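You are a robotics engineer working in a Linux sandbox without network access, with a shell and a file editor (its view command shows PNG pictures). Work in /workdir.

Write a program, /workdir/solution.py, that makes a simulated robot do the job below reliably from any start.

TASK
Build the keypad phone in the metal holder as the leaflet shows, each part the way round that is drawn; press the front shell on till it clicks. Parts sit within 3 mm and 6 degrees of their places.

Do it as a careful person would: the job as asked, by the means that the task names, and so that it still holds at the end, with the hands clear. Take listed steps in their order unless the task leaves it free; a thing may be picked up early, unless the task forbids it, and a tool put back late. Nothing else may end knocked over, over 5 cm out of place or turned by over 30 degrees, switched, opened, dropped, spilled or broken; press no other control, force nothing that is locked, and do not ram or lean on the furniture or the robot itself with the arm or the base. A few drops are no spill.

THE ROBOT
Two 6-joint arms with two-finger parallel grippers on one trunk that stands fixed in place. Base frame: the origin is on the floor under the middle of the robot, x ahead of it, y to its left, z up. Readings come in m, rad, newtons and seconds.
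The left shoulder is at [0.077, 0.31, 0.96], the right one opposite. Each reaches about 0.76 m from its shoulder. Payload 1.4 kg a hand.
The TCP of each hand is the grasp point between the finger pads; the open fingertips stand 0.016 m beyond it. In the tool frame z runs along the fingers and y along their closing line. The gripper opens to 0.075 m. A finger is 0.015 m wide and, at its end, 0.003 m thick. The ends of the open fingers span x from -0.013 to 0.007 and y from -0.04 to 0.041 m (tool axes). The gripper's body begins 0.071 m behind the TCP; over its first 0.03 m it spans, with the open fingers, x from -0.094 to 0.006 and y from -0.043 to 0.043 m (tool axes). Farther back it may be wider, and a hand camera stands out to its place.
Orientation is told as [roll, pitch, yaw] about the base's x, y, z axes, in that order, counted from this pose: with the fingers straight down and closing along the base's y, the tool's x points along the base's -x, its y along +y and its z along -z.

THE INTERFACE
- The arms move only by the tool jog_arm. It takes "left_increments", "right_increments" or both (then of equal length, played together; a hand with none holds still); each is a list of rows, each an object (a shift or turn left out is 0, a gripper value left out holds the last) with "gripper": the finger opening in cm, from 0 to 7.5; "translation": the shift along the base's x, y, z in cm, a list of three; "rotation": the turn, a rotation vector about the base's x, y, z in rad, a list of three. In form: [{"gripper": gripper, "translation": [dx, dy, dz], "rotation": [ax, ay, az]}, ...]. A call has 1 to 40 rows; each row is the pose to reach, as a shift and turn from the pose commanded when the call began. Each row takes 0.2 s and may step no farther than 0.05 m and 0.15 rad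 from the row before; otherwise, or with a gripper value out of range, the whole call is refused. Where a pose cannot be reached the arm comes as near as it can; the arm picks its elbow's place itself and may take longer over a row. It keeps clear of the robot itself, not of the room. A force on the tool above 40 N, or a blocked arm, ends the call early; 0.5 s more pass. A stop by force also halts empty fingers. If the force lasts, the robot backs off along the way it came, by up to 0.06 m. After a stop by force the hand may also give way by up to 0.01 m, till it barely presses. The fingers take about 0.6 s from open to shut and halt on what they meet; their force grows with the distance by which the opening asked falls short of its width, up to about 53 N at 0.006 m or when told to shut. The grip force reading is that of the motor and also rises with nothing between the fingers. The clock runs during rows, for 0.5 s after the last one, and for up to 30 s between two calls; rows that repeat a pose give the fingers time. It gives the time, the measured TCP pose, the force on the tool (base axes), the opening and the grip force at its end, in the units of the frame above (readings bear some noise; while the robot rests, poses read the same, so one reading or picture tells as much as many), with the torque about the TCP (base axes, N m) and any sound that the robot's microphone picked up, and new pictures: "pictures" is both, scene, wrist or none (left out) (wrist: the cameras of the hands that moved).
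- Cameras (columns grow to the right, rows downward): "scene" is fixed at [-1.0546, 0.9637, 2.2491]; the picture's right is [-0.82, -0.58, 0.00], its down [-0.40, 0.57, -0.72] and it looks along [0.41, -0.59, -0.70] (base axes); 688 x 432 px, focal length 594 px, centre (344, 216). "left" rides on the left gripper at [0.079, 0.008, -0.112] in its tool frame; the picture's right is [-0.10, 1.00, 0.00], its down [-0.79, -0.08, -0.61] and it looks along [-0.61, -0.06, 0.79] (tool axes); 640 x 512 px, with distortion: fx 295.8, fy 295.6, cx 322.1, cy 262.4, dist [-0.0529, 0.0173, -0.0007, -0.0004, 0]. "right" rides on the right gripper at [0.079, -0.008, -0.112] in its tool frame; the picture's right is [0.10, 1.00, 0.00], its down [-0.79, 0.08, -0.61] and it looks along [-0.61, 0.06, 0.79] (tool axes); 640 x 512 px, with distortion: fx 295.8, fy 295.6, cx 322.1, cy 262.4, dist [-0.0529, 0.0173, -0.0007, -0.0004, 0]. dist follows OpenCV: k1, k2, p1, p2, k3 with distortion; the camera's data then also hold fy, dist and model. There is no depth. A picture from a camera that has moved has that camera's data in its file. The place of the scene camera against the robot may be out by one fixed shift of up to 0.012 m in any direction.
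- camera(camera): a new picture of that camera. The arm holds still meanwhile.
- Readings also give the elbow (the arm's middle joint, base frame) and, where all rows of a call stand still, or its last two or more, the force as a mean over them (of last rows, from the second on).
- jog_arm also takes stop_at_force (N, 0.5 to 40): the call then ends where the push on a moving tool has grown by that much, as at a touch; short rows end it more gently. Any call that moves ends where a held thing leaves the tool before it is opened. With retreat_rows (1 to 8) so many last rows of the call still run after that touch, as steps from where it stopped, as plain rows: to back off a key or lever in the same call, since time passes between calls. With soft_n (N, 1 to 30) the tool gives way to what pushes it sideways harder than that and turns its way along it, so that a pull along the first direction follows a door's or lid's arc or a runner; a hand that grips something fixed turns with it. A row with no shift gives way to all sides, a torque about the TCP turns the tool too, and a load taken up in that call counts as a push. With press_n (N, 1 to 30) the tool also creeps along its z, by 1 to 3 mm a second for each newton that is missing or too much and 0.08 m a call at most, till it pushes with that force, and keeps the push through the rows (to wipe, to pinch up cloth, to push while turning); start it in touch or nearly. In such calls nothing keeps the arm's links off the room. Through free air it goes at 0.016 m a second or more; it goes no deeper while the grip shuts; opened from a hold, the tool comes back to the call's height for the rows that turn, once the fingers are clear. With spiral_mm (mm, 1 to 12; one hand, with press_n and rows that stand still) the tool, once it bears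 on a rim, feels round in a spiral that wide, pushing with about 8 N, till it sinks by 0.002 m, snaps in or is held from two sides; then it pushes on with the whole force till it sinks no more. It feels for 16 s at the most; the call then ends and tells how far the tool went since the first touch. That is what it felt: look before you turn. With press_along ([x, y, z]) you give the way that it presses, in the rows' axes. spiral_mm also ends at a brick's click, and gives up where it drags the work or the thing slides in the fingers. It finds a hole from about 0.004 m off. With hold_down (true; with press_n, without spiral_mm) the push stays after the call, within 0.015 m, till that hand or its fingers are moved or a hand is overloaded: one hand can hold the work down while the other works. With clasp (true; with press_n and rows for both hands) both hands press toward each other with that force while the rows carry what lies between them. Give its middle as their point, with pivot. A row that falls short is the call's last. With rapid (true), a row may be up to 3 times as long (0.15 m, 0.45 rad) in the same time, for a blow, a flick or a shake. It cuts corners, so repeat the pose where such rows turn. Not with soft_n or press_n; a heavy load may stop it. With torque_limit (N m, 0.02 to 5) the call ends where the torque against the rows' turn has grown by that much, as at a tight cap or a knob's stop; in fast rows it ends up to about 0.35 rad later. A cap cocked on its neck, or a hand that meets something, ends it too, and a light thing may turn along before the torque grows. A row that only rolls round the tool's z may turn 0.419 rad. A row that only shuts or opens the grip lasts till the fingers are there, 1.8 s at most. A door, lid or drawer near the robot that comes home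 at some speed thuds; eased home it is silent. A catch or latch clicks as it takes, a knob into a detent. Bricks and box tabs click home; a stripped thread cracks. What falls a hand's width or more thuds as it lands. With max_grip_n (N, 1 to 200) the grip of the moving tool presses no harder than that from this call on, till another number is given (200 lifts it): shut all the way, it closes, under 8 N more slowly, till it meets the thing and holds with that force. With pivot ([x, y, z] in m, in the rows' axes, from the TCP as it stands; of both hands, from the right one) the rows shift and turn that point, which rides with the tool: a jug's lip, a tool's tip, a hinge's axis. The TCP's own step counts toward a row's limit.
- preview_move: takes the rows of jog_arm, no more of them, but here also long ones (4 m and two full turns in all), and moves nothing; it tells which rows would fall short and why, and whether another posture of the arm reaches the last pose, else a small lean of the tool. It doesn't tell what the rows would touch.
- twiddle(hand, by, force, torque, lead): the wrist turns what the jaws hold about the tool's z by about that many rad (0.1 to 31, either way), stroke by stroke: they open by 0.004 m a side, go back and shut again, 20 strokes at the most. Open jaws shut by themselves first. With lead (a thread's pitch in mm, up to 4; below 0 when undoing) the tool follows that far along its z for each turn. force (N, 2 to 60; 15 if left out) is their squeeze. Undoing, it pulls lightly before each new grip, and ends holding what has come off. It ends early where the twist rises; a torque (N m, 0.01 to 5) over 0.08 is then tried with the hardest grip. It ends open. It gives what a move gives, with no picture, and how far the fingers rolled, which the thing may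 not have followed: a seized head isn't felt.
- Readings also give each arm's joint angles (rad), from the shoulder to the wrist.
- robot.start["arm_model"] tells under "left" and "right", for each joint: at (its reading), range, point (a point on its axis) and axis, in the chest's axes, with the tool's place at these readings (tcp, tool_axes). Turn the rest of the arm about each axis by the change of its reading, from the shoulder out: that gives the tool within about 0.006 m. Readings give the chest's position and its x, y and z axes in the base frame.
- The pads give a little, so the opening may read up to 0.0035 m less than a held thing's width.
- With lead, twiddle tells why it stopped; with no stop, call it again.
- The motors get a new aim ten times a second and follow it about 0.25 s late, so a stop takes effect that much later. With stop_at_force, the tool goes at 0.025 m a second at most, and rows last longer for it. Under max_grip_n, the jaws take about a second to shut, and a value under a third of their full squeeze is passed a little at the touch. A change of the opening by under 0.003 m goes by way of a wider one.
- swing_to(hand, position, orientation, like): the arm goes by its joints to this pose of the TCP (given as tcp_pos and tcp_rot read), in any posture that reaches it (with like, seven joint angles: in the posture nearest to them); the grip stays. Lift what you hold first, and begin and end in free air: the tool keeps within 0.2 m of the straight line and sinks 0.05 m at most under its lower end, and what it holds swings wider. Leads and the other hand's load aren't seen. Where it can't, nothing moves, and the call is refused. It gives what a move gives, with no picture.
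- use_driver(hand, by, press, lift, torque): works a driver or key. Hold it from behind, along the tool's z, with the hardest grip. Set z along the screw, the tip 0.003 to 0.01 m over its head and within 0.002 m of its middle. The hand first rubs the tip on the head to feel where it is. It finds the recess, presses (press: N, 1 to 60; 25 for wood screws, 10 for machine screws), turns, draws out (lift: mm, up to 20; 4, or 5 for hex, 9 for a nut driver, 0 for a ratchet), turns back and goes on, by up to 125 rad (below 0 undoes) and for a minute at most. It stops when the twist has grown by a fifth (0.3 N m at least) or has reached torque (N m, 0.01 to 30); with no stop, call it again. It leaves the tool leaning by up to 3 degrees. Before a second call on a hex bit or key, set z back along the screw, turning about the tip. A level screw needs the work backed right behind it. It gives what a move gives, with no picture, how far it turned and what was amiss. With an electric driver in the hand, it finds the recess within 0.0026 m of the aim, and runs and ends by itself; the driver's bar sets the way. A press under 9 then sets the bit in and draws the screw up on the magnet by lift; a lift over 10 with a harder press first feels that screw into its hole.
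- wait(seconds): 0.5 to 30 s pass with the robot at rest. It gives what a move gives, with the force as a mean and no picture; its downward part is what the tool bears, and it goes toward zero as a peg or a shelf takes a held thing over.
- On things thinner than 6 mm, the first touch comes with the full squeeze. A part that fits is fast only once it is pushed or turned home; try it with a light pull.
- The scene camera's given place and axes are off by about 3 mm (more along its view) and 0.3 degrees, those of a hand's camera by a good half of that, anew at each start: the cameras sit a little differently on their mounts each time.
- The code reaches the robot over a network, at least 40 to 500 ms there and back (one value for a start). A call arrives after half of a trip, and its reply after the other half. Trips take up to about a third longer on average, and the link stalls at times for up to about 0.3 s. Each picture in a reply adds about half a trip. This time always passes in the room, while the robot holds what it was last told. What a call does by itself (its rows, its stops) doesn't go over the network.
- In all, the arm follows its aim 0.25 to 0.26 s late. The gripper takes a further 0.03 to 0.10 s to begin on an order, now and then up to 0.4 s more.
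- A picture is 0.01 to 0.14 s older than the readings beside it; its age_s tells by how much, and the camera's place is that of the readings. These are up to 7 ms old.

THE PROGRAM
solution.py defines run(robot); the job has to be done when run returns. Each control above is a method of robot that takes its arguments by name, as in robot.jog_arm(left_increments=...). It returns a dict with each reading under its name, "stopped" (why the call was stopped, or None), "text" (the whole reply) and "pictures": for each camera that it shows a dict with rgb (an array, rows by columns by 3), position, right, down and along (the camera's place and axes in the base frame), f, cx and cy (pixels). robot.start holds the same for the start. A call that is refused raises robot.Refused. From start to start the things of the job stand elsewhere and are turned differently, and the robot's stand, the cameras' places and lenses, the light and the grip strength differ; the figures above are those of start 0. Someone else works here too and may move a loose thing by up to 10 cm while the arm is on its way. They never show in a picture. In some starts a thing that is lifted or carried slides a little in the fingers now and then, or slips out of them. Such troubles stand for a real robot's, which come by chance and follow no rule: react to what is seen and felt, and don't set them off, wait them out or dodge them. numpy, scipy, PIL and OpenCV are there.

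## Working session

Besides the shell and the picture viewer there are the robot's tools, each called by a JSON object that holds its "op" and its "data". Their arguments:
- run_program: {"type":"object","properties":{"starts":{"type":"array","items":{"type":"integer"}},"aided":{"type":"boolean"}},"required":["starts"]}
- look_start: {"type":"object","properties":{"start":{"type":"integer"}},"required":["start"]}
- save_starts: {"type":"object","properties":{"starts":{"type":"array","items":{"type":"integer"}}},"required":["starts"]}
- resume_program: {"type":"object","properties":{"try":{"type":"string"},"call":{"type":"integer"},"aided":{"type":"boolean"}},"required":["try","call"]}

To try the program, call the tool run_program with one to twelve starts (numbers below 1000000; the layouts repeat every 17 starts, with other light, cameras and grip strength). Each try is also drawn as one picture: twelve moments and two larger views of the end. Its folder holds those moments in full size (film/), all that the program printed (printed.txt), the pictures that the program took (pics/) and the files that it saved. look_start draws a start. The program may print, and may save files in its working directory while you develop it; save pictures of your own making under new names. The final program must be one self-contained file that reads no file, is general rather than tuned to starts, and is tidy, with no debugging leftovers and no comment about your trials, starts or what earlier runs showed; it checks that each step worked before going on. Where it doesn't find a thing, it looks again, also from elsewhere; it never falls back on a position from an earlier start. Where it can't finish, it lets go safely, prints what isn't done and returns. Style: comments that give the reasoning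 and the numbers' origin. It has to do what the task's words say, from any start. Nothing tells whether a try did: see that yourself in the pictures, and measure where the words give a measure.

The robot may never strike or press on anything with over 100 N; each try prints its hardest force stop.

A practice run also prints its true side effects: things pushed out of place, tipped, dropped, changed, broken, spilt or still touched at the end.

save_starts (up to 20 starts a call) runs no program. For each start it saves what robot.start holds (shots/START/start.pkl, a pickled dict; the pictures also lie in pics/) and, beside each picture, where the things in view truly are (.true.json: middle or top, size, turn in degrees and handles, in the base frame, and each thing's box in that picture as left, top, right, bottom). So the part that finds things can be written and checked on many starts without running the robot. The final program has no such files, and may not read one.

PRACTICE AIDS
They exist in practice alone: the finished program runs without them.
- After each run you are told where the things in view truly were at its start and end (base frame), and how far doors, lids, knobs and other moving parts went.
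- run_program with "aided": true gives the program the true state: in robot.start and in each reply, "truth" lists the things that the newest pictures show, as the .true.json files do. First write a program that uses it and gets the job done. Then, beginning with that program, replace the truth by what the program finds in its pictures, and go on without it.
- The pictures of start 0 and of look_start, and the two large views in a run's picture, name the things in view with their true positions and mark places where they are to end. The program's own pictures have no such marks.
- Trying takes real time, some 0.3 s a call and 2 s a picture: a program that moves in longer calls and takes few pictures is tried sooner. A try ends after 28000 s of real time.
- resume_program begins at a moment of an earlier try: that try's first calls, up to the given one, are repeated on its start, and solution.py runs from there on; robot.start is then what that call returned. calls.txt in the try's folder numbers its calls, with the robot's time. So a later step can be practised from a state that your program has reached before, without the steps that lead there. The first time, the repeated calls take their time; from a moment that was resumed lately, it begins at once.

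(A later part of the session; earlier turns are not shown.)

```bash
cd /workdir && cat src/g_job.py
```

```text
# --------------------------------------------------------------------------
# The job.
# --------------------------------------------------------------------------

GRIP_FORCE = 15          # N; the parts weigh a few grams
FULL_GRIP = 200          # lifts that limit
MOVED = spread(4, 1.5, 3, 7)             # how far a thing that was nudged is sought around its place
TIPPED = spread(2, 2, 18, 7)             # and a small part that may lean on its pocket's wall
PUSH = 4.0               # commanded beyond the seat; the arm gives about 1 mm for each newton
PEELS = 3                # tries at lifting a part off another that is caught in it
BAR = np.array([0, -1.0, 12.8])          # on the front shell, between its windows
SLID = np.diag([2.5, 0.3, 2.5, 0.03, 0.15, 0.03]) ** 2   # how a part can slide between the pads (tool axes)
SUNK = spread(0.3, 3, 0.8, 0.2)          # and its likeliest slide, straight down: a search that narrow is finer


class Setback(Failure):
    """A step went wrong in a way that another try can mend."""


def lay_out():
    """The holder, the mats, and the parts in the leaflet's order.

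    A part is given by its shape, the part it sits in, the middle of its pocket
    there, the height of the pocket's guides, and its holds (see Part).
    """
    holder = Thing('holder', holder_shape(), PLATE, lying=(0.1, 0.05))
    rear = Part('rear shell', rear_shape(), holder, (0, 0, 0), 4,
                [(0.6,), (1.4,), (6, 53, 50, 12), (6, -53, 50, 12)], lying=(6, 10))
    board = Part('main board', board_shape(), rear, (0, 0, 9.1), 3.1, [(-3,), (0.3,)])
    battery = Part('battery', battery_shape(), rear, (0, -24.05, 1.2), 3, [(2.9,), (3.6,)])
    torch = Part('torch', torch_shape(), rear, (0, 48.15, 1.2), 3, [(2.9,), (3.6,)])
    speaker = Part('loudspeaker', speaker_shape(), rear, (0, 14.1, 1.2), 3, [(2.9,), (3.6,)])
    motor = Part('motor', motor_shape(), rear, (9.5, 32.1, 1.2), 3, [(2.9,), (3.6,)])
    lens = Part('rear camera', lens_shape(), rear, (-9.5, 32.1, 1.2), 3, [(2.9,), (3.6,)])
    earpiece = Part('earpiece', earpiece_shape(), board, (0, 49.5, 1.25), 2.7, [(2.3,), (1.6,)])
    display = Part('display', display_shape(), board, (0, 20.3, 1.25), 2, [(1.1,), (1.9,)])
    keypad = Part('keypad', keypad_shape(), board, (0, -29, 1.25), 2, [(1.1,), (1.9,)])
    front = Part('front shell', front_shape(), rear, (0, 0, 4), 9, [(6,), (8.6,)], height=MAT + 2, lying=(5, 4))
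    # Each mat has a stand for each of its parts, at these places in the mat's own axes.
    mats = []
    for name, length, homes in (
            ('left mat', 270, {rear: (50, -65), battery: (-45, -90), speaker: (-45, -10), lens: (-45, 45),
                               motor: (-45, 100), torch: (40, 60)}),
            ('right mat', 290, {board: (-50, -80), display: (45, -100), earpiece: (45, -25), keypad: (45, 55),
                                front: (-50, 75)})):
        stands = [(*home, *(0.7 * part.shape.size[[1, 0] if part in (speaker, torch) else [0, 1]]))
                  for part, home in homes.items() if part is not front]
        mats.append(Thing(name, mat_shape(length, stands)))
        for part, home in homes.items():
            part.home = mats[-1], flat(*home, (MAT if part is front else STAND) - TABLE)
    # Where one grip cannot turn a part far enough, it is laid down half way, across a stand or the holder.
    crosswise = [flat(yaw=side * angle * DEGREE) for side in (-1, 1) for angle in (90, 78, 102, 66, 114)]
    rear.rests = [(holder, turn) for turn in crosswise]
    for part, stand in ((battery, battery), (display, display), (front, board), (board, board), (keypad, keypad)):
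        part.rests = [(stand.home[0], stand.home[1] @ turn) for turn in crosswise]
    eighths = [k * math.pi / 4 for k in range(8)]
    for part in (earpiece, display, keypad):     # the board's stand is free by then, and both arms reach it
        part.rests += [(board.home[0], board.home[1] @ flat(yaw=yaw)) for yaw in eighths]
    # The small parts first touch a flat top near their pockets: the battery, or the board's shield.
    for part in (torch, speaker, motor, lens):
        part.pad = battery, (0, 8, 6.7)
    earpiece.pad = board, (0, 21, 1.25)
    for part in (torch, speaker, motor, lens, earpiece):
        part.rests += [(part.pad[0], flat(*part.pad[1], yaw)) for yaw in eighths]
    return holder, mats, [rear, battery, torch, speaker, motor, lens, board, earpiece, display, keypad, front]


class Job:
    def __init__(self, robot):
        self.robot = robot
        self.holder, self.mats, self.parts = lay_out()
        self.rear, self.motor, self.front = (self.parts[k] for k in (0, 4, -1))
        # Large things are sought first: they explain edges that small ones might be taken for.
        by_size = sorted(self.parts, key=lambda part: -norm(part.shape.size))
        self.world = World(robot, [self.holder] + by_size[:3] + self.mats + by_size[3:])
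        self.busy = list(self.world.arms)        # the arms that are not parked
        self.hold = self.taken_from = None       # the last part's move, and where the part lay
        self.is_gauged = False                   # whether a touch has told how the part lies in the fingers
        self.unseen = 0                          # pictures in a row that did not show it there
        self.peels, self.caught = 0, None        # tries at peel(), and the part that came up at the last one

    def park(self, arm):
        """Takes a hand out to its own side, where the other arm cannot meet it."""
        arm.go(hand_pose(280, -430 * arm.chain.mirror, 920), look=False)
        self.busy.remove(arm)

    def make_way(self, arm):
        for other in [other for other in self.busy if other is not arm]:
            self.park(other)

    def is_clear(self, arm, goal):
        self.make_way(arm)
        return arm.is_clear(goal)

    def go(self, arm, goal, opening=None):
        """Moves one arm, with the other out of its way, and looks."""
        self.make_way(arm)
        self.busy = [arm]
        arm.go(goal, opening)
        self.look(arm)
        self.note('go', twist(inv(arm.tool()[0]) @ goal)[:3] @ goal[:3, :3].T * -1)  #D

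    def note(self, *words):  #D
        np.set_printoptions(precision=2, suppress=True, linewidth=200)  #D
        print(f'[{self.robot.n} {self.world.arm.reply["time"]:.0f}s {self.world.arm.side[0]}]', *words, '|', ' '.join(f'{t.name[:6]}:{t.fit.share:.2f}/{t.fit.cost:.0f}' for t in self.world.things if t.fit))  #D
#D
    def look(self, arm):
        self.world.look(arm)
        if arm.opening > 8 and not any(part.hand is arm for part in self.parts):
            self.world.calibrate()

    # ---- finding ----

    def reach(self, point, tip, arm=None):
        """An arm and a pose, as upright as may be, that bring a point of the tool to a point in the room."""
        arms = [arm] if arm else sorted(self.world.arms, key=lambda arm: norm(point[:2] - arm.chain.points[0, :2]))
        for arm, lean in itertools.product(arms, LEANS):
            outward = point[:2] - arm.chain.points[0, :2]
            goal = hand_pose(*point, 0.6 * math.atan2(outward[1], outward[0]), lean) @ inv(flat(*tip))
            joints = arm.chain.inverse(arm.rough_reading(goal))
            if arm.chain.slack(joints) > 0.1 and joints[2] > 0.6 and self.is_clear(arm, goal):
                return arm, goal
        return None, None

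    def view(self, point, distance, arm=None, ahead=0):
        """Looks at a point along the fingers, or with the hand so far ahead of it; False if no arm gets there."""
        arm, goal = self.reach(point, (ahead, 0, distance), arm)
        if arm:
            self.go(arm, goal, 75)
        return arm is not None

    def is_free(self, pose):
        """Whether a thing that is sought can lie at a pose."""
        return not any(norm((self.world.pose(other) - pose)[:2, 3]) < 5 for other in self.parts
                       if other.known and other.fit and other.shape.is_small)

    def notice(self):
        """Seeks all that is still unknown in the newest picture."""
        for thing in self.world.things:
            if not thing.known and thing not in self.mats:
                self.world.seek(thing, self.is_free)
                if not thing.known: continue  #D
                self.note('found', thing.name, self.world.pose(thing)[:3, 3], round(yaw_of(self.world.pose(thing)) / DEGREE, 1), round(tilt_of(self.world.pose(thing)) / DEGREE, 1), thing.fit.shares)  #D
        for mat in self.mats:
            if not mat.known:
                self.place_mat(mat)

    def place_mat(self, mat):
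        """A mat's few edges are easily mistaken, so it is placed by three or more parts on its stands."""
        poses = {part: self.world.pose(part) for part in self.parts if part.known and part.home[0] is mat}
        best, agreeing = None, []
        for a, b in itertools.combinations(poses, 2):
            way, plan = (complex(*change[:2, 3]) for change in (poses[b] - poses[a], b.home[1] - a.home[1]))
            pose = flat(*poses[a][:2, 3], TABLE, np.angle(way / plan)) @ flat(*-a.home[1][:2, 3])
            on_stands = [part for part in poses if norm((pose @ part.home[1] - poses[part])[:2, 3]) < 8]
            if len(on_stands) > len(agreeing):
                best, agreeing = pose, on_stands
        if len(agreeing) > 2:
            self.world.kalman.reset(mat.estimate, best, spread(15, 0.1, 0.05, 10))
            mat.known = True
            for part in agreeing:
                place = part.home[1] @ flat(yaw=yaw_of(inv(best) @ poses[part]))
                self.world.pin(part, mat, place, spread(2, 50, 50, 50))
            self.note('found', mat.name, self.world.pose(mat)[:3, 3], round(yaw_of(self.world.pose(mat)) / DEGREE, 1), [p.name for p in agreeing])  #D

    def find(self, thing, around):
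        """Looks over the bench, outward from a point, from high up and then from nearer."""
        grid = [np.array([x, y, STAND]) for x in (270, 380, 490, 590) for y in range(-280, 321, 150)]
        grid.sort(key=lambda point: norm(point - around))
        views = [(around, 130), (around, 65)] + [(point, 130) for point in grid[:4]]
        views += [(point, 65) for point in grid[:6]] + [(point, 110) for point in grid[4:]]
        for point, distance in views:
            if not thing.known and self.view(point, distance):
                self.notice()
        if not thing.known:
            raise Failure(f'the {thing.name} is nowhere to be seen')

    def survey(self):
        """Each arm learns its errors at the holder, then looks over its mat."""
        self.find(self.holder, np.array([430, 30, STAND]))       # the search begins amid the arms' common reach
        for arm in sorted(self.world.arms, key=lambda arm: arm not in self.busy):
            for ahead, aside in ((0, 0), (-70, 140), (50, 140)):
                if self.view(self.world.pose(self.holder)[:3, 3] + [ahead, -aside * arm.chain.mirror, 0], 130, arm):
                    self.notice()
        for mat, aside in zip(self.mats, (170, -170)):       # they lie on either side of the holder
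            with contextlib.suppress(Failure):
                self.find(mat, self.world.pose(self.holder)[:3, 3] + [0, aside, 0])
        for part in self.parts:
            mat, home = part.home
            if mat.known:
                stand = (self.world.pose(mat) @ home)[:3, 3]
                # Things get moved by 10 cm at most: what was found farther off is in doubt.
                part.known &= part is self.rear or norm(self.world.pose(part)[:3, 3] - stand) < 130
                if not part.known and self.view(stand, 65):
                    self.notice()

    # ---- moving a part ----

    def lying(self, part):
        """A loose part's pose. A tilt within the fit's errors is taken for none."""
        pose = self.world.pose(part)
        return levelled(pose) if tilt_of(pose) < 3 * DEGREE else pose

    def confirm(self, part):
        """Makes sure that the newest picture shows a loose part where it is thought to be."""
        if not part.fit and not self.world.retrace(part, (MOVED, TIPPED) if part.shape.is_small else (MOVED,)):
            part.known = False
            self.notice()
            raise Setback(f'the {part.name} is not where it was')

    def holds(self, part):
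        """The fingers shut all the way when a part slips out."""
        return part.hand is not None and part.hand.opening > 0.5 * min(part.shape.size[:2])

    def confirm_held(self, part):
        """Makes sure that the part is in the hand, and measures it anew if it has slid."""
        if not self.holds(part):
            raise Setback(f'the {part.name} has slipped out')
        share = part.fit.share if part.fit and part.fit.cost < 14 else 0
        into_part = adjoint(inv(part.estimate.value))
        # It counts as slid only if it fits clearly better elsewhere.
        if share < 0.8 and self.world.retrace(part, (into_part @ SLID @ into_part.T, SUNK), max(0.62, share + 0.18)):
            self.is_gauged = False
            self.note('slid', twist(self.hold.grip.pose @ part.estimate.value), share)  #D
        self.unseen = 0 if part.fit else self.unseen + 1
        if not part.fit: self.note('unseen')  #D
        if self.unseen > 2:
            raise Setback(f'the {part.name} is not to be seen in the fingers')

    def pick(self, part, move):
        """Steers the open fingers down around a part, shuts them and lifts it."""
        arm, grip, world = move.arm, move.grip, self.world
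        opening = min(75, grip.width + 2 * move.gaps[0])
        planned = self.lying(part)
        self.go(arm, raised(planned @ grip.pose, 50), max(opening, 40))
        self.confirm(part)
        mat, home = part.home
        if part is self.rear:
            self.notice()        # it may lie across another part
        elif part.shape.is_small and mat.known:
            # Pictures leave a small part's height in doubt by 2 mm; the stand under it does not.
            offset = inv(world.pose(mat) @ home) @ world.pose(part)
            if norm(offset[:3, 3]) < 7 and offset[2, 3] > -4:
                self.note('stand', offset[:3, 3])  #D
                world.pin(part, mat, home @ flat(*offset[:2, 3], 0, yaw_of(offset)), spread(50, 0.1, 0.3, 50))
        if np.abs(mapped(planned, part.shape.corners) - mapped(self.lying(part), part.shape.corners)).max() > 8:
            raise Setback(f'the {part.name} has moved')

        def off_grip():
            """How far the fingertips are from the grip: along the pads, across them, and up."""
            goal = self.lying(part) @ grip.pose
            miss = mapped(arm.tool()[0], FINGERTIP) - mapped(goal, FINGERTIP)
            return np.abs(miss @ flat(yaw=yaw_of(goal))[:3, :3])

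        def approach(height):
            self.go(arm, raised(self.lying(part) @ grip.pose, height), opening)
            self.confirm(part)
            return off_grip()

        hover = part.shape.size[2] - grip.tip + 3 + max(part.shape.size) / 2 * math.sin(tilt_of(self.lying(part)))
< truncated lines 261-320 >
...(arm.command @ edge @ motion([0, 0, 0, 0, side * roll, 0]) @ inv(edge), height)
                for a, b in itertools.pairwise(stages) for roll, height in np.linspace(a, b, 7)[1:]]
        arm.follow(path, 0, look=True, max_grip_n=FULL_GRIP)
        self.look(arm)
        self.confirm_held(part)
        if not under.fit and not world.track(under, MOVED):
            under.known = False
            raise Setback(f'the {under.name} has come up with the {part.name}')
        self.caught = None

    def offsets(self, part, base, place):
        """Where the corners of the part's underside are, from their places."""
        corners = part.shape.corners
        return mapped(inv(self.world.pose(base) @ place) @ self.world.pose(part), corners) - corners

    def miss(self, part, move):
        """How far the held part's worst corner is aside of its place, and how high the part is."""
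        self.confirm_held(part)
        slide = twist(move.grip.pose @ part.estimate.value)
        if move.seating and (norm(slide[:3]) > 5 or norm(slide[3:]) > 12 * DEGREE):
            raise Setback(f'the {part.name} has slid in the fingers')
        offsets = self.offsets(part, move.base, move.place)
        self.note('at', offsets.mean(0), norm(offsets[:, :2], axis=1).max().round(2), np.sqrt(np.diag(self.world.kalman.doubt(self.world.relative(self.world.locate(move.base), part)[1]))[:3]), move.arm.reply[move.arm.side + '_ft_force'])  #D
        return norm(offsets[:, :2], axis=1).max(), offsets[:, 2].mean()

    def carry(self, part, move, height):
        """Brings the held part to a height over its place."""
        self.go(move.arm, raised(self.world.pose(move.base) @ move.place @ inv(part.estimate.value), height))
        return self.miss(part, move)

    def touch_down(self, part, move):
        """Brings the held part down on a stand or a pad.

        One picture cannot tell a small part's distance from the camera; the
        height of what it touches does.
        """
        self.carry(part, move, 15)
        for attempt in range(8):
            aside, height = self.carry(part, move, 3)
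            # A stand is 0.7 times as wide as its part; a pad is wider than it.
            tolerance = 4 if move.base in self.parts else (0.15 + 0.01 * attempt) * min(*part.shape.size[:2], 15) + 0.3
            if aside < tolerance:
                move.arm.sink(height + PUSH + 1)
                self.look(move.arm)
                self.confirm_held(part)
                heights = self.offsets(part, move.base, move.place)[:, 2]
                self.note('TOUCH', heights, move.arm.reply[move.arm.side + '_ft_force'])  #D
                # Its lowest corner touches; as the arm is soft, a tilted part is turned half way back.
                self.world.pin(part, move.base, raised(move.place, np.ptp(heights) / 4), spread(50, 0.15, 50, 50))
                self.is_gauged = True
                if self.miss(part, move)[0] < 1.3 * tolerance:
                    return
        raise Setback(f'the {part.name} does not come down where it should')

    def insert(self, part, move):
        """Sets the held part into its seat. Each try begins above the guides."""
        arm, world = move.arm, self.world

        def is_down(limit):
            world.kalman.loosen(move.base.estimate, spread(0.08, 0.01, 0.01, 0.05))     # it has play too
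            self.look(arm)
            if part is self.front and self.has_clicked():
                return True
            aside, height = self.miss(part, move)
            return height < limit and aside < 1

        hover, has_risen = part.entry + 1.5, False
        if not part.pad:
            self.carry(part, move, hover + 16)
            self.carry(part, move, hover + 4)
        for attempt in range(12):
            if part.pad and not self.is_gauged:
                self.touch_down(part, move.onto(*part.pad))
                self.note('tips', mapped(inv(part.estimate.value), FINGERTIP)[2].round(2), move.grip.tip)  #D
                # Fingertips that reach this far down would land on the pocket's walls.
                if mapped(inv(part.estimate.value), FINGERTIP)[2] < part.entry - 1.7:
                    self.release(part, GAPS[1])
                    raise Setback(f'the {part.name} sits too deep in the fingers')
                self.carry(part, move, hover + 5)
            aside, height = self.carry(part, move, hover)
            if not part.fit and not has_risen:       # if it has slid, that may show against another ground
                has_risen = True
                self.carry(part, move, hover + 16)
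                continue
            # Play and chamfer take up 1.3 mm; half of that is left for the way down.
            if aside > 0.6 + 0.06 * attempt or (part.pad and not self.is_gauged):
                continue
            arm.sink(height + (2 * PUSH if part is self.front else PUSH))
            self.note('sunk')  #D
            if is_down(1.0):
                return
            seat = world.pose(move.base) @ move.place
            offset = seat[:3, :3] @ self.offsets(part, move.base, move.place).mean(0)
            if norm(offset[:2]) < 1.8:
                arm.rub(-np.r_[offset[:2], 2])
                self.note('rubbed')  #D
                # Below the chamfer, what holds it up is the fingertips: it will drop the rest.
                if is_down(np.clip(part.entry - 1.3, 1, 3)):
                    return
        raise Setback(f'the {part.name} does not go into its place')

    def release(self, part, gap):
        """Opens the fingers by a gap and draws them straight up."""
        arm = part.hand
        self.world.hand_over(part, None)
        arm.grip(arm.opening + 0.5 + 2 * gap)        # the pads had given by 0.5 mm
        self.world.kalman.loosen(part.estimate, spread(0.5, 0.6, 2, 1.5))
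        arm.follow(arm.rise(25), look=True)
        self.look(arm)

    def seat_near(self, part):
        """Of the seats that are the same to a part, the one it is nearest to; and its corners' offsets."""
        pairs = [(seat, self.offsets(part, part.parent, seat)) for seat in part.seats]
        return min(pairs, key=lambda pair: norm(pair[1]))

    def check_seat(self, part):
        """Looks at a part that was put in from more nearly above: one view cannot tell high from near."""
        world = self.world
        self.view(world.pose(part)[:3, 3], 45, world.arm, ahead=30)
        self.confirm(part)
        if not any(other.fit for other in [other for other in self.parts if other.installed] or [self.holder]):
            raise Setback(f'the {part.parent.name} is not to be seen under the {part.name}')
        seat, offsets = self.seat_near(part)
        self.note('SEAT', part.name, offsets.mean(0), norm(offsets[:, :2], axis=1).max().round(2), offsets[:, 2])  #D
        # A part that hangs on a guide is nearly that high there; the front shell may still ride on
        # its catches. What comes out alike again and again is a bias of the pictures, so the limits
        # grow, though not to the 3 mm that the task allows.
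        slack = 0.3 * min(part.checks, 3)
        part.checks += 1
        height = 1.45 if part.shape.is_small or part.entry < 3 else 1.85
        if (norm(offsets[:, :2], axis=1).max() > 1.6 + slack
                or offsets[:, 2].max() > (3.5 if part is self.front else height + slack)):
            return False
        # From here on it is a landmark for its base, within the pocket's play.
        size = norm(part.shape.size[:2])
        world.kalman.loosen(part.estimate, spread(0.1, 0.2, 20 / size, 10 / size))
        world.pin(part, part.parent, seat, spread(0.3, 2 if part is self.front else 0.2, 15 / size, 40 / size))
        return True

    def way_back(self, part):
        """The move that lays the held part down again: on its pad, where it lay, or from the phone onto its stand."""
        if part.pad:
            return self.hold.onto(*part.pad) if self.hold.seating else self.hold
        arm, grip, gap = self.hold.arm, self.hold.grip, self.hold.gaps[0]
        place = inv(self.world.pose(self.holder)) @ self.taken_from
        mat, home = part.home
        if mat.known and part is not self.rear and (np.abs(place[:2, 3]) < self.rear.shape.size[:2] / 2).all():
            places = [home @ flat(yaw=quarter * math.pi / 2) for quarter in range(4)]
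            for move in Planner(self.world, part).moves(self.taken_from, mat, places, False):
                if move.arm is arm and move.grip is grip:
                    return move
        return Move(arm, grip, (gap, gap), self.holder, place, False, 0)

    def recover(self, part):
        """After a setback: what is still held is laid down again, and the hand goes up."""
        arm = part.hand or self.world.arm
        if self.holds(part):
            back = self.way_back(part)
            with contextlib.suppress(Setback, Stopped):
                self.touch_down(part, back)
                return self.release(part, back.gaps[1])
            # Failing that, the tool goes to where it would be with the part as it was taken.
            with contextlib.suppress(Stopped):
                for height in (15, 5, 1) if self.holds(part) else ():
                    self.go(arm, raised(self.world.pose(back.base) @ back.place @ back.grip.pose, height))
        if part.hand:
            self.release(part, 2.5)
        elif arm.reading[2, 3] < TRANSIT:
            arm.follow(arm.rise(25), look=True)
            self.look(arm)

    def advance(self, part):
        """Takes a part one move further: onto a stand for a new grip, or into its seat."""
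        if self.caught:
            if self.peels == PEELS:
                raise Failure(f'the {part.name} is jammed in the {self.caught.name}, and is left rather than forced')
            self.find(self.caught, self.world.pose(self.caught)[:3, 3])
        mat, home = part.home
        if part is self.motor and mat.known:         # it is round, but laid out square to its mat
            self.world.turn(part, yaw_of(inv(self.world.pose(part)) @ self.world.pose(mat)))
        move = Planner(self.world, part).plan(self.lying(part), self.is_clear)
        if move is None:
            part.known = False
            raise Setback(f'no grip on the {part.name} takes it to its seat')
        self.note('PLAN', part.name, move.arm.side, 'lean', round(move.grip.lean / DEGREE), 'tip', move.grip.tip, 'width', move.grip.width, 'gaps', move.gaps, 'to', move.base.name, round(yaw_of(move.place) / DEGREE), 'yaw', round(move.arm.chain.heading(self.lying(part) @ move.grip.pose)[1] / DEGREE), 'cost', round(move.cost, 1))  #D
        move.grip.cost += 0.7        # should this fail, other grips get their turn
        self.pick(part, move)
        if move.seating:
            self.insert(part, move)
        else:
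            self.touch_down(part, move)
        self.release(part, move.gaps[1])

    def has_clicked(self):
        return any(arm.clicked for arm in self.world.arms)

    def install(self, part):
        """Looks, moves the part and looks again, until it is seen to sit in its seat."""
        for arm in self.world.arms:
            arm.clicked = False
        for _ in range(14):
            try:
                mat, home = part.home
                self.find(part, self.world.pose(part)[:3, 3] if part.estimate.value[2, 3] else
                          (self.world.pose(mat) @ home)[:3, 3])
                # A front shell that has clicked must not be lifted: the whole phone would come along.
                is_caught = part is self.front and self.has_clicked()
                if is_caught or np.abs(self.seat_near(part)[1]).max() < 4:
                    if self.check_seat(part) or is_caught:
                        part.installed = True
                        return
                    print(f'Trying again: the {part.name} is not down in its seat.')
                self.advance(part)
            except (Setback, Stopped) as setback:
                print(f'Trying again: {setback}.')
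                self.setbacks = getattr(self, 'setbacks', 0) + 1  #D
                if self.setbacks > LIMIT: raise Failure('too many setbacks')  #D
                self.recover(part)
        raise Failure(f'the {part.name} could not be fitted')

    def snap(self):
        """Unless it clicked when it was pushed on, presses the front shell with the shut fingertips."""
        world, front = self.world, self.front
        if self.has_clicked():
            return
        arm, goal = self.reach(mapped(world.pose(front), BAR), FINGERTIP)
        if arm is None:
            raise Failure('the front shell is out of reach')
        hold = inv(world.pose(front)) @ goal
        for depth in (12, 22, 32):       # each mm gives 0.5 to 1 N
            for height in (25, 8, 3, 3, 3, 3):
                self.go(arm, raised(world.pose(front) @ hold, height), 0)
                self.confirm(front)
                miss = mapped(inv(world.pose(front)) @ arm.tool()[0], FINGERTIP) - BAR
                self.note('over', miss)  #D
                if height == 3 and norm(miss[:2]) < 2:
                    break
            arm.sink(miss[2] + depth)
            self.note('PRESS', depth, arm.clicked, arm.reply[arm.side + '_ft_force'], mapped(inv(world.pose(front)) @ arm.tool()[0], FINGERTIP) - BAR)  #D
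            world.kalman.loosen(front.estimate, spread(0.3, 1.5, 1, 0.3))
            arm.follow(arm.rise(25), look=True)
            self.look(arm)
            self.note('after', twist(inv(world.pose(front.parent) @ front.seats[0]) @ world.pose(front)))  #D
            if self.has_clicked():
                return
        raise Failure('the front shell does not click')

    def withdraw(self):
        """Lays down what is still held and takes the hands away."""
        steps = [functools.partial(self.recover, part) for part in self.parts if part.hand]
        for step in steps + [functools.partial(self.park, arm) for arm in self.busy]:
            try:
                step()
            except (Failure, self.robot.Refused) as failure:
                print(f'While withdrawing: {failure}.')


def run(robot):
    """Builds the phone; if that fails, it tells what is left to do. The hands end empty and clear."""
    job = Job(robot)
    job = restore(job)  #D
    if job.holder.known: job.survey = lambda: None  #D
    try:
        job.survey()
        for part in job.parts:
            if part.installed: continue  #D
            checkpoint(job, part.name)  #D
            job.install(part)
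        checkpoint(job, 'press')  #D
        job.snap()
        print('The phone is built, and its front shell has clicked on.')
    except (Failure, robot.Refused, np.linalg.LinAlgError) as failure:
        undone = [f'fitting the {part.name}' for part in job.parts if not part.installed]
        print(f'Giving up: {failure}. Not done: {", ".join(undone + ["pressing the front shell on"])}.')
    finally:
        job.withdraw()
```

```bash
cd /workdir && sed -n 255,325p src/g_job.py
```

```text
        def approach(height):
            self.go(arm, raised(self.lying(part) @ grip.pose, height), opening)
            self.confirm(part)
            return off_grip()

        hover = part.shape.size[2] - grip.tip + 3 + max(part.shape.size) / 2 * math.sin(tilt_of(self.lying(part)))
        approach(hover + 6)
        for _ in range(4):
            miss = approach(hover)
            self.note('hover', miss)  #D
            if miss[0] < 2.5 and miss[1] < 0.5 * move.gaps[0]:
                break
        # Landings scatter by about 0.6 mm, so they are repeated; the limits ease a little each time.
        for attempt in range(9):
            miss = approach(0)
            self.note('down', miss)  #D
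            if (miss < np.array([1.3, 1.0, 0.5]) * (1 + 0.15 * attempt)).all():
                arm.grip(0, max_grip_n=GRIP_FORCE)
                self.note('crept', off_grip())  #D
                # The arm may have crept up or down meanwhile; the shells and the board allow 1 mm more of that.
                if off_grip()[2] < 1.1 + 0.06 * attempt + (part.shape.size[0] > 40):
                    break
                arm.grip(opening)
                world.kalman.loosen(part.estimate, spread(1, 0.2, 1, 3))
        else:
            raise Setback(f'the fingers do not get down around the {part.name}')
        self.hold, self.taken_from, self.is_gauged, self.unseen = move, self.lying(part), False, 0
        world.hand_over(part, arm)
        part.lying = 6, 12       # from now on it may end up askew
        self.note('shut', round(arm.opening, 2), grip.width, arm.reply[arm.side + '_finger_force'])  #D
        if not grip.width - 4.5 < arm.opening < grip.width + 2.5:        # the pads give by up to 3.5 mm
            self.release(part, 4)
            raise Setback(f'the fingers did not close on the {part.name}')
        world.centre(part, grip.pose)
        before = part.estimate.value  #D
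        under = self.caught or (self.lying_under(part) if part is self.rear and not self.peels else None)
        if under:
            self.peel(part, under)
        else:
            arm.follow(arm.rise(22), look=True)
            self.look(arm)
            self.confirm_held(part)
        self.note('lifted', round(arm.opening, 2), twist(inv(grip.pose) @ inv(part.estimate.value)), twist(inv(before) @ part.estimate.value))  #D

    def lying_under(self, part):
        """Another part that this one lies across, or None."""
        for other in self.parts:
            if other.known and other is not part:
                points = mapped(inv(self.world.pose(part)) @ self.world.pose(other), other.shape.points)
                if (np.abs(points[:, :2]) < part.shape.size[:2] / 2).all(1).any():
                    return other
        return None

    def peel(self, part, under):
        """Lifts a part off another, whose ribs may be caught in it.

        It is rolled about its long edge, which meanwhile holds the other down.
        Each new try rolls farther and presses harder.
        """
        arm, world = part.hand, self.world
        side = np.sign((inv(world.pose(part)) @ world.pose(under))[0, 3])
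        edge = inv(arm.tool()[0]) @ world.pose(part) @ flat(side * part.shape.size[0] / 2)
        angle, push = min(14 + 3 * self.peels, 20) * DEGREE, min(6 + 3 * self.peels, 12)
        self.peels, self.caught = self.peels + 1, under
        stages = [(0, 0), (0, -push), (angle / 2, -push), (angle, -push), (angle, 16), (0, 28)]
        path = [raised(arm.command @ edge @ motion([0, 0, 0, 0, side * roll, 0]) @ inv(edge), height)
                for a, b in itertools.pairwise(stages) for roll, height in np.linspace(a, b, 7)[1:]]
        arm.follow(path, 0, look=True, max_grip_n=FULL_GRIP)
        self.look(arm)
        self.confirm_held(part)
        if not under.fit and not world.track(under, MOVED):
```

{"op": "run_program", "data": {"starts": [235,207,220,204,206,208]}}

```text
start 235: the program ran to its end; ended at 267 s after 73 calls; force stops 0; side effects: none; picture: runs/049_start235/film.png
truly, at the start (base frame, m): rear shell middle [0.311, -0.122, 0.758], turned -137.0 degrees; small battery middle [0.3, 0.171, 0.755], turned 92.0 degrees; loudspeaker middle [0.38, 0.174, 0.755], turned 2.0 degrees; rear camera middle [0.435, 0.176, 0.755], turned -88.0 degrees; vibration motor middle [0.49, 0.178, 0.755], turned -88.0 degrees; torch module middle [0.453, 0.091, 0.755], turned 2.0 degrees; main board middle [0.296, -0.154, 0.754], turned -88.0 degrees; display module middle [0.28, -0.249, 0.754], turned 92.0 degrees; earpiece middle [0.355, -0.247, 0.754], turned -88.0 degrees; keypad middle [0.435, -0.244, 0.756], turned -88.0 degrees; front shell middle [0.468, -0.18, 0.75], turned 97.0 degrees; parts rest middle [0.378, -0.201, 0.746], turned -88.0 degrees; mended phone middle [0.305, -0.36, 0.748], turned -86.0 degrees; boxed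 charger middle [0.445, -0.36, 0.749], turned -95.0 degrees; brown mailer left inner wall middle [0.305, -0.481, 0.741], turned to -0.0 degrees (shut 90.0, open 0.0); brown mailer left wall top middle [0.305, -0.513, 0.741], turned to -0.0 degrees (shut 90.0, open 0.0)
truly, at the end (base frame, m): rear shell middle [0.315, -0.125, 0.757], turned -137.0 degrees; main board middle [0.301, -0.157, 0.756], turned -88.0 degrees; display module middle [0.28, -0.249, 0.754], turned 92.0 degrees; earpiece middle [0.355, -0.247, 0.754], turned -88.0 degrees; keypad middle [0.435, -0.244, 0.756], turned -88.0 degrees; front shell middle [0.469, -0.18, 0.75], turned 97.0 degrees; mended phone middle [0.305, -0.36, 0.748], turned -86.0 degrees; brown mailer left inner wall middle [0.305, -0.481, 0.741], turned to -0.0 degrees (shut 90.0, open 0.0); brown mailer left wall top middle [0.305, -0.513, 0.741], turned to -0.0 degrees (shut 90.0, open 0.0); brown mailer left outer wall middle [0.305, -0.545, 0.741], turned to -0.0 degrees (shut 90.0, open 0.0); brown mailer left front ear middle [0.226, -0.555, 0.741], turned to -0.0 degrees (shut 90.0, open 0.0); brown mailer left back ear middle [0.384, -0.555, 0.741], turned to 0.0 degrees (shut 90.0, open 0.0); boxed charger middle [0.445, -0.36, 0.749], turned -95.0 degrees; brown mailer left lid wing middle [0.465, -0.564, 0.741], turned to 0.0 degrees (shut 90.0, open 0.0); brown mailer middle [0.305, -0.665, 0.741], turned -90.0 degrees; brown mailer front wall middle [0.225, -0.665, 0.741], turned to 0.0 degrees (shut 90.0, open 0.0)
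truly, parts that move: brown mailer left inner wall turns from 90 (shut) to 0 (open) degrees: -0 at the start, -0 to -0 on the way, -0 at the end; brown mailer left wall top turns from 90 (shut) to 0 (open) degrees: -0 at the start, -0 to -0 on the way, -0 at the end; brown mailer left outer wall turns from 90 (shut) to 0 (open) degrees: -0 at the start, -0 to -0 on the way, -0 at the end; brown mailer left back ear turns from 90 (shut) to 0 (open) degrees: 0 at the start, 0 to 0 on the way, 0 at the end; brown mailer left lid wing turns from 90 (shut) to 0 (open) degrees: 0 at the start, 0 to 0 on the way, 0 at the end; brown mailer front wall turns from 90 (shut) to 0 (open) degrees: 0 at the start, 0 to 0 on the way, 0 at the end; brown mailer left front ear turns from 90 (shut) to 0 (open) degrees: -0 at the start, -0 to -0 on the way, -0 at the end
Trying again: the main board has come up with the rear shell.
Trying again: the main board has come up with the rear shell.
Trying again: the main board has come up with the rear shell.
Giving up: the rear shell is jammed in the main board, and is left rather than forced. Not done: fitting the rear shell, fitting the battery, fitting the torch, fitting the loudspeaker, fitting the motor, fitting the rear camera, fitting the main board, fitting the earpiece, fitting the display, fitting the keypad, fitting the front shell, pressing the front shell on.
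real seconds 363

start 207: the program ran to its end; ended at 210 s after 69 calls; force stops 0; side effects: none; picture: runs/049_start207/film.png
truly, at the start (base frame, m): rear shell middle [0.346, -0.048, 0.759], turned -3.0 degrees; small battery middle [0.315, 0.24, 0.755], turned 90.0 degrees; loudspeaker middle [0.395, 0.24, 0.755], turned 0.0 degrees; rear camera middle [0.45, 0.24, 0.755], turned -90.0 degrees; vibration motor middle [0.505, 0.24, 0.755], turned -90.0 degrees; torch module middle [0.465, 0.155, 0.755], turned 0.0 degrees; main board middle [0.33, -0.087, 0.754], turned -92.0 degrees; display module middle [0.307, -0.181, 0.754], turned 88.0 degrees; earpiece middle [0.382, -0.183, 0.754], turned -92.0 degrees; keypad middle [0.462, -0.186, 0.756], turned -92.0 degrees; front shell middle [0.485, -0.095, 0.75], turned -92.0 degrees; parts rest middle [0.405, 0.195, 0.746], turned -90.0 degrees; parts rest middle [0.408, -0.139, 0.746], turned -92.0 degrees; mended phone middle [0.355, -0.31, 0.748], turned -86.0 degrees; boxed charger middle [0.495, -0.31, 0.749], turned -95.0 degrees; brown mailer left inner wall middle [0.355, -0.431, 0.741], turned to -0.0 degrees (shut 90.0, open 0.0)
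truly, at the end (base frame, m): rear shell middle [0.346, -0.047, 0.761], turned -4.0 degrees; small battery middle [0.315, 0.24, 0.755], turned 90.0 degrees; loudspeaker middle [0.395, 0.24, 0.755], turned 0.0 degrees; rear camera middle [0.45, 0.24, 0.755], turned -90.0 degrees; vibration motor middle [0.505, 0.24, 0.755], turned -90.0 degrees; torch module middle [0.465, 0.155, 0.755], turned 0.0 degrees; main board middle [0.329, -0.086, 0.755], turned -92.0 degrees; display module middle [0.307, -0.181, 0.754], turned 88.0 degrees; earpiece middle [0.382, -0.183, 0.754], turned -92.0 degrees; keypad middle [0.462, -0.186, 0.756], turned -92.0 degrees; front shell middle [0.485, -0.094, 0.75], turned -92.0 degrees; brown mailer left inner wall middle [0.355, -0.431, 0.741], turned to -0.0 degrees (shut 90.0, open 0.0); brown mailer left front ear middle [0.276, -0.505, 0.741], turned to -0.0 degrees (shut 90.0, open 0.0); brown mailer left wall top middle [0.355, -0.463, 0.741], turned to -0.0 degrees (shut 90.0, open 0.0); brown mailer left outer wall middle [0.355, -0.495, 0.741], turned to -0.0 degrees (shut 90.0, open 0.0); mended phone middle [0.355, -0.31, 0.748], turned -86.0 degrees
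truly, parts that move: brown mailer left inner wall turns from 90 (shut) to 0 (open) degrees: -0 at the start, -0 to -0 on the way, -0 at the end; brown mailer left front ear turns from 90 (shut) to 0 (open) degrees: -0 at the start, -0 to -0 on the way, -0 at the end; brown mailer left wall top turns from 90 (shut) to 0 (open) degrees: -0 at the start, -0 to -0 on the way, -0 at the end; brown mailer left outer wall turns from 90 (shut) to 0 (open) degrees: -0 at the start, -0 to -0 on the way, -0 at the end; brown mailer left back ear turns from 90 (shut) to 0 (open) degrees: 0 at the start, 0 to 0 on the way, 0 at the end; brown mailer front wall turns from 90 (shut) to 0 (open) degrees: 0 at the start, 0 to 0 on the way, 0 at the end
Trying again: the main board has come up with the rear shell.
Trying again: the main board has come up with the rear shell.
Trying again: the main board has come up with the rear shell.
Giving up: the rear shell is jammed in the main board, and is left rather than forced. Not done: fitting the rear shell, fitting the battery, fitting the torch, fitting the loudspeaker, fitting the motor, fitting the rear camera, fitting the main board, fitting the earpiece, fitting the display, fitting the keypad, fitting the front shell, pressing the front shell on.
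real seconds 309

start 220: the program ran to its end; ended at 272 s after 82 calls; force stops 0; side effects: none; picture: runs/049_start220/film.png
truly, at the start (base frame, m): rear shell middle [0.46, -0.114, 0.758], turned -177.0 degrees; small battery middle [0.401, 0.167, 0.755], turned 92.0 degrees; loudspeaker middle [0.481, 0.17, 0.755], turned 2.0 degrees; rear camera middle [0.536, 0.172, 0.755], turned -88.0 degrees; vibration motor middle [0.591, 0.174, 0.755], turned -88.0 degrees; torch module middle [0.554, 0.088, 0.755], turned 2.0 degrees; main board middle [0.43, -0.135, 0.754], turned -90.0 degrees; display module middle [0.41, -0.23, 0.754], turned 90.0 degrees; front shell middle [0.574, -0.169, 0.75], turned 93.0 degrees; brown mailer left front ear middle [0.376, -0.555, 0.741], turned to -0.0 degrees (shut 90.0, open 0.0); brown mailer left inner wall middle [0.455, -0.481, 0.741], turned to -0.0 degrees (shut 90.0, open 0.0); brown mailer left wall top middle [0.455, -0.513, 0.741], turned to -0.0 degrees (shut 90.0, open 0.0); brown mailer left outer wall middle [0.455, -0.545, 0.741], turned to -0.0 degrees (shut 90.0, open 0.0); brown mailer front wall middle [0.375, -0.665, 0.741], turned to 0.0 degrees (shut 90.0, open 0.0); mended phone middle [0.455, -0.36, 0.748], turned -86.0 degrees; brown mailer middle [0.455, -0.665, 0.741], turned -90.0 degrees
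truly, at the end (base frame, m): rear shell middle [0.459, -0.116, 0.758], turned -177.0 degrees; small battery middle [0.401, 0.167, 0.755], turned 92.0 degrees; vibration motor middle [0.591, 0.174, 0.755], turned -88.0 degrees; torch module middle [0.554, 0.088, 0.755], turned 2.0 degrees; main board middle [0.429, -0.136, 0.754], turned -90.0 degrees; display module middle [0.41, -0.23, 0.754], turned 90.0 degrees; earpiece middle [0.485, -0.23, 0.754], turned -90.0 degrees; front shell middle [0.574, -0.169, 0.75], turned 93.0 degrees; brown mailer left front ear middle [0.376, -0.555, 0.741], turned to -0.0 degrees (shut 90.0, open 0.0); mended phone middle [0.455, -0.36, 0.748], turned -86.0 degrees; brown mailer left inner wall middle [0.455, -0.481, 0.741], turned to -0.0 degrees (shut 90.0, open 0.0); brown mailer left wall top middle [0.455, -0.513, 0.741], turned to -0.0 degrees (shut 90.0, open 0.0); brown mailer left outer wall middle [0.455, -0.545, 0.741], turned to -0.0 degrees (shut 90.0, open 0.0); brown mailer front wall middle [0.375, -0.665, 0.741], turned to 0.0 degrees (shut 90.0, open 0.0); brown mailer left back ear middle [0.534, -0.555, 0.741], turned to 0.0 degrees (shut 90.0, open 0.0); brown mailer middle [0.455, -0.665, 0.741], turned -90.0 degrees
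truly, parts that move: brown mailer left front ear turns from 90 (shut) to 0 (open) degrees: -0 at the start, -0 to -0 on the way, -0 at the end; brown mailer left inner wall turns from 90 (shut) to 0 (open) degrees: -0 at the start, -0 to -0 on the way, -0 at the end; brown mailer left wall top turns from 90 (shut) to 0 (open) degrees: -0 at the start, -0 to -0 on the way, -0 at the end; brown mailer left outer wall turns from 90 (shut) to 0 (open) degrees: -0 at the start, -0 to -0 on the way, -0 at the end; brown mailer front wall turns from 90 (shut) to 0 (open) degrees: 0 at the start, 0 to 0 on the way, 0 at the end; brown mailer left back ear turns from 90 (shut) to 0 (open) degrees: 0 at the start, 0 to 0 on the way, 0 at the end
Trying again: the main board has come up with the rear shell.
Trying again: the main board has come up with the rear shell.
Trying again: the main board has come up with the rear shell.
Giving up: the rear shell is jammed in the main board, and is left rather than forced. Not done: fitting the rear shell, fitting the battery, fitting the torch, fitting the loudspeaker, fitting the motor, fitting the rear camera, fitting the main board, fitting the earpiece, fitting the display, fitting the keypad, fitting the front shell, pressing the front shell on.
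real seconds 397

start 204: the program ran to its end; ended at 1033 s after 352 calls; force stops 0; side effects: none; picture: runs/049_start204/film.png
truly, at the start (base frame, m): rear shell middle [0.523, 0.0, 0.758], turned 159.0 degrees; small battery middle [0.386, 0.19, 0.755], turned 89.0 degrees; loudspeaker middle [0.466, 0.189, 0.755], turned -1.0 degrees; torch module middle [0.535, 0.103, 0.755], turned -1.0 degrees; main board middle [0.483, -0.125, 0.754], turned -92.0 degrees; display module middle [0.459, -0.219, 0.754], turned 88.0 degrees; earpiece middle [0.534, -0.222, 0.754], turned -92.0 degrees; keypad middle [0.614, -0.225, 0.756], turned -92.0 degrees; front shell middle [0.638, -0.134, 0.75], turned -92.0 degrees; brown mailer left front ear middle [0.376, -0.555, 0.741], turned to -0.0 degrees (shut 90.0, open 0.0); brown mailer left wall top middle [0.455, -0.512, 0.741], turned to -0.0 degrees (shut 90.0, open 0.0); brown mailer left outer wall middle [0.455, -0.545, 0.741], turned to -0.0 degrees (shut 90.0, open 0.0); brown mailer left inner wall middle [0.455, -0.481, 0.741], turned to -0.0 degrees (shut 90.0, open 0.0); brown mailer front wall middle [0.375, -0.665, 0.741], turned to 0.0 degrees (shut 90.0, open 0.0); brown mailer middle [0.455, -0.665, 0.741], turned -90.0 degrees; mended phone middle [0.455, -0.36, 0.748], turned -86.0 degrees
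truly, at the end (base frame, m): rear shell middle [0.505, -0.019, 0.756], turned -90.0 degrees; small battery middle [0.482, -0.02, 0.755], turned -90.0 degrees; loudspeaker middle [0.519, -0.02, 0.755], turned 90.0 degrees; rear camera middle [0.538, -0.01, 0.755], turned -90.0 degrees; vibration motor middle [0.538, -0.029, 0.755], turned -179.0 degrees; torch module middle [0.554, -0.02, 0.755], turned 90.0 degrees; main board middle [0.506, -0.019, 0.761], turned -90.0 degrees; display module middle [0.526, -0.019, 0.762], turned -90.0 degrees; earpiece middle [0.555, -0.019, 0.762], turned -90.0 degrees; keypad middle [0.477, -0.019, 0.764], turned -90.0 degrees; front shell middle [0.505, -0.019, 0.761], turned -90.0 degrees; brown mailer left front ear middle [0.376, -0.555, 0.741], turned to -0.0 degrees (shut 90.0, open 0.0); mended phone middle [0.455, -0.36, 0.748], turned -86.0 degrees; brown mailer left inner wall middle [0.455, -0.481, 0.741], turned to -0.0 degrees (shut 90.0, open 0.0); brown mailer left wall top middle [0.455, -0.512, 0.741], turned to -0.0 degrees (shut 90.0, open 0.0); brown mailer left outer wall middle [0.455, -0.545, 0.741], turned to -0.0 degrees (shut 90.0, open 0.0)
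truly, parts that move: brown mailer left front ear turns from 90 (shut) to 0 (open) degrees: -0 at the start, -0 to -0 on the way, -0 at the end; brown mailer left wall top turns from 90 (shut) to 0 (open) degrees: -0 at the start, -0 to -0 on the way, -0 at the end; brown mailer left outer wall turns from 90 (shut) to 0 (open) degrees: -0 at the start, -0 to -0 on the way, -0 at the end; brown mailer left inner wall turns from 90 (shut) to 0 (open) degrees: -0 at the start, -0 to -0 on the way, -0 at the end; brown mailer front wall turns from 90 (shut) to 0 (open) degrees: 0 at the start, 0 to 0 on the way, 0 at the end; brown mailer left back ear turns from 90 (shut) to 0 (open) degrees: 0 at the start, 0 to 0 on the way, 0 at the end; brown mailer back wall turns from 90 (shut) to 0 (open) degrees: -0 at the start, -0 to -0 on the way, -0 at the end; brown mailer left lid wing turns from 90 (shut) to 0 (open) degrees: 0 at the start, 0 to 0 on the way, 0 at the end
The phone is built, and its front shell has clicked on.
real seconds 1238

start 206: the program ran to its end; ended at 800 s after 283 calls; force stops 0; side effects: none; picture: runs/049_start206/film.png
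truly, at the start (base frame, m): rear shell middle [0.445, -0.077, 0.759], turned -68.0 degrees; small battery middle [0.322, 0.137, 0.755], turned 85.0 degrees; loudspeaker middle [0.401, 0.131, 0.755], turned -5.0 degrees; rear camera middle [0.456, 0.126, 0.755], turned -95.0 degrees; vibration motor middle [0.511, 0.122, 0.755], turned -95.0 degrees; torch module middle [0.464, 0.04, 0.755], turned -5.0 degrees; main board middle [0.335, -0.215, 0.754], turned -88.0 degrees; display module middle [0.319, -0.31, 0.754], turned 92.0 degrees; earpiece middle [0.394, -0.307, 0.754], turned -88.0 degrees; keypad middle [0.474, -0.304, 0.756], turned -88.0 degrees; front shell middle [0.49, -0.211, 0.75], turned -88.0 degrees; parts rest middle [0.417, -0.261, 0.746], turned -88.0 degrees; mended phone middle [0.355, -0.41, 0.748], turned -86.0 degrees; boxed charger middle [0.495, -0.41, 0.749], turned -95.0 degrees; brown mailer left inner wall middle [0.355, -0.531, 0.741], turned to -0.0 degrees (shut 90.0, open 0.0); parts rest middle [0.408, 0.085, 0.746], turned -95.0 degrees
truly, at the end (base frame, m): rear shell middle [0.405, -0.07, 0.756], turned -90.0 degrees; small battery middle [0.382, -0.07, 0.755], turned -90.0 degrees; loudspeaker middle [0.42, -0.07, 0.755], turned 90.0 degrees; rear camera middle [0.438, -0.061, 0.755], turned -90.0 degrees; vibration motor middle [0.438, -0.08, 0.755], turned -90.0 degrees; torch module middle [0.454, -0.07, 0.755], turned -90.0 degrees; main board middle [0.406, -0.07, 0.761], turned -90.0 degrees; display module middle [0.426, -0.069, 0.762], turned -90.0 degrees; earpiece middle [0.455, -0.069, 0.762], turned -90.0 degrees; keypad middle [0.376, -0.069, 0.764], turned -90.0 degrees; front shell middle [0.405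, -0.07, 0.761], turned -90.0 degrees; mended phone middle [0.355, -0.41, 0.748], turned -86.0 degrees; brown mailer left inner wall middle [0.355, -0.531, 0.741], turned to -0.0 degrees (shut 90.0, open 0.0); brown mailer left wall top middle [0.355, -0.563, 0.741], turned to -0.0 degrees (shut 90.0, open 0.0); brown mailer left front ear middle [0.276, -0.605, 0.741], turned to -0.0 degrees (shut 90.0, open 0.0); brown mailer left outer wall middle [0.355, -0.595, 0.741], turned to -0.0 degrees (shut 90.0, open 0.0)
truly, parts that move: brown mailer left inner wall turns from 90 (shut) to 0 (open) degrees: -0 at the start, -0 to -0 on the way, -0 at the end; brown mailer left wall top turns from 90 (shut) to 0 (open) degrees: -0 at the start, -0 to -0 on the way, -0 at the end; brown mailer left front ear turns from 90 (shut) to 0 (open) degrees: -0 at the start, -0 to -0 on the way, -0 at the end; brown mailer left outer wall turns from 90 (shut) to 0 (open) degrees: -0 at the start, -0 to -0 on the way, -0 at the end; brown mailer front wall turns from 90 (shut) to 0 (open) degrees: 0 at the start, 0 to 0 on the way, 0 at the end; brown mailer left lid wing turns from 90 (shut) to 0 (open) degrees: 0 at the start, 0 to 0 on the way, 0 at the end
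Trying again: the motor is not where it was.
The phone is built, and its front shell has clicked on.
real seconds 979

start 208: the program ran to its end; ended at 933 s after 305 calls; force stops 0; side effects: none; picture: runs/049_start208/film.png
truly, at the start (base frame, m): rear shell middle [0.429, -0.018, 0.755], turned 91.0 degrees; small battery middle [0.282, 0.238, 0.755], turned 87.0 degrees; loudspeaker middle [0.361, 0.234, 0.755], turned -3.0 degrees; rear camera middle [0.416, 0.232, 0.755], turned -93.0 degrees; vibration motor middle [0.471, 0.23, 0.755], turned -93.0 degrees; torch module middle [0.428, 0.146, 0.755], turned -3.0 degrees; main board middle [0.354, -0.104, 0.754], turned -97.0 degrees; display module middle [0.322, -0.195, 0.754], turned 83.0 degrees; earpiece middle [0.396, -0.205, 0.754], turned -97.0 degrees; keypad middle [0.476, -0.215, 0.756], turned -97.0 degrees; front shell middle [0.507, -0.126, 0.75], turned -97.0 degrees; parts rest middle [0.427, -0.163, 0.746], turned -97.0 degrees; mended phone middle [0.355, -0.31, 0.748], turned -86.0 degrees; parts rest middle [0.369, 0.189, 0.746], turned -93.0 degrees; boxed charger middle [0.495, -0.31, 0.749], turned -95.0 degrees; brown mailer left inner wall middle [0.355, -0.431, 0.741], turned to -0.0 degrees (shut 90.0, open 0.0)
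truly, at the end (base frame, m): rear shell middle [0.405, 0.03, 0.756], turned -90.0 degrees; main board middle [0.405, 0.031, 0.761], turned -90.0 degrees; display module middle [0.425, 0.03, 0.762], turned -90.0 degrees; earpiece middle [0.455, 0.031, 0.762], turned -90.0 degrees; keypad middle [0.376, 0.031, 0.764], turned -90.0 degrees; front shell middle [0.405, 0.03, 0.761], turned -90.0 degrees; brown mailer left front ear middle [0.276, -0.505, 0.741], turned to -0.0 degrees (shut 90.0, open 0.0); brown mailer left inner wall middle [0.355, -0.431, 0.741], turned to -0.0 degrees (shut 90.0, open 0.0); brown mailer left wall top middle [0.355, -0.463, 0.741], turned to -0.0 degrees (shut 90.0, open 0.0); brown mailer left outer wall middle [0.355, -0.495, 0.741], turned to -0.0 degrees (shut 90.0, open 0.0); mended phone middle [0.355, -0.31, 0.748], turned -86.0 degrees; brown mailer left back ear middle [0.434, -0.505, 0.741], turned to 0.0 degrees (shut 90.0, open 0.0); brown mailer front wall middle [0.275, -0.615, 0.741], turned to 0.0 degrees (shut 90.0, open 0.0); brown mailer middle [0.355, -0.615, 0.741], turned -90.0 degrees; brown mailer back wall middle [0.436, -0.615, 0.741], turned to -0.0 degrees (shut 90.0, open 0.0); boxed charger middle [0.495, -0.31, 0.749], turned -95.0 degrees
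truly, parts that move: brown mailer left inner wall turns from 90 (shut) to 0 (open) degrees: -0 at the start, -0 to -0 on the way, -0 at the end; brown mailer left wall top turns from 90 (shut) to 0 (open) degrees: -0 at the start, -0 to -0 on the way, -0 at the end; brown mailer left outer wall turns from 90 (shut) to 0 (open) degrees: -0 at the start, -0 to -0 on the way, -0 at the end; brown mailer left back ear turns from 90 (shut) to 0 (open) degrees: 0 at the start, 0 to 0 on the way, 0 at the end; brown mailer front wall turns from 90 (shut) to 0 (open) degrees: 0 at the start, 0 to 0 on the way, 0 at the end; brown mailer back wall turns from 90 (shut) to 0 (open) degrees: -0 at the start, -0 to -0 on the way, -0 at the end; brown mailer left front ear turns from 90 (shut) to 0 (open) degrees: -0 at the start, -0 to -0 on the way, -0 at the end; brown mailer left lid wing turns from 90 (shut) to 0 (open) degrees: 0 at the start, 0 to 0 on the way, 0 at the end
The phone is built, and its front shell has clicked on.
real seconds 1086
```

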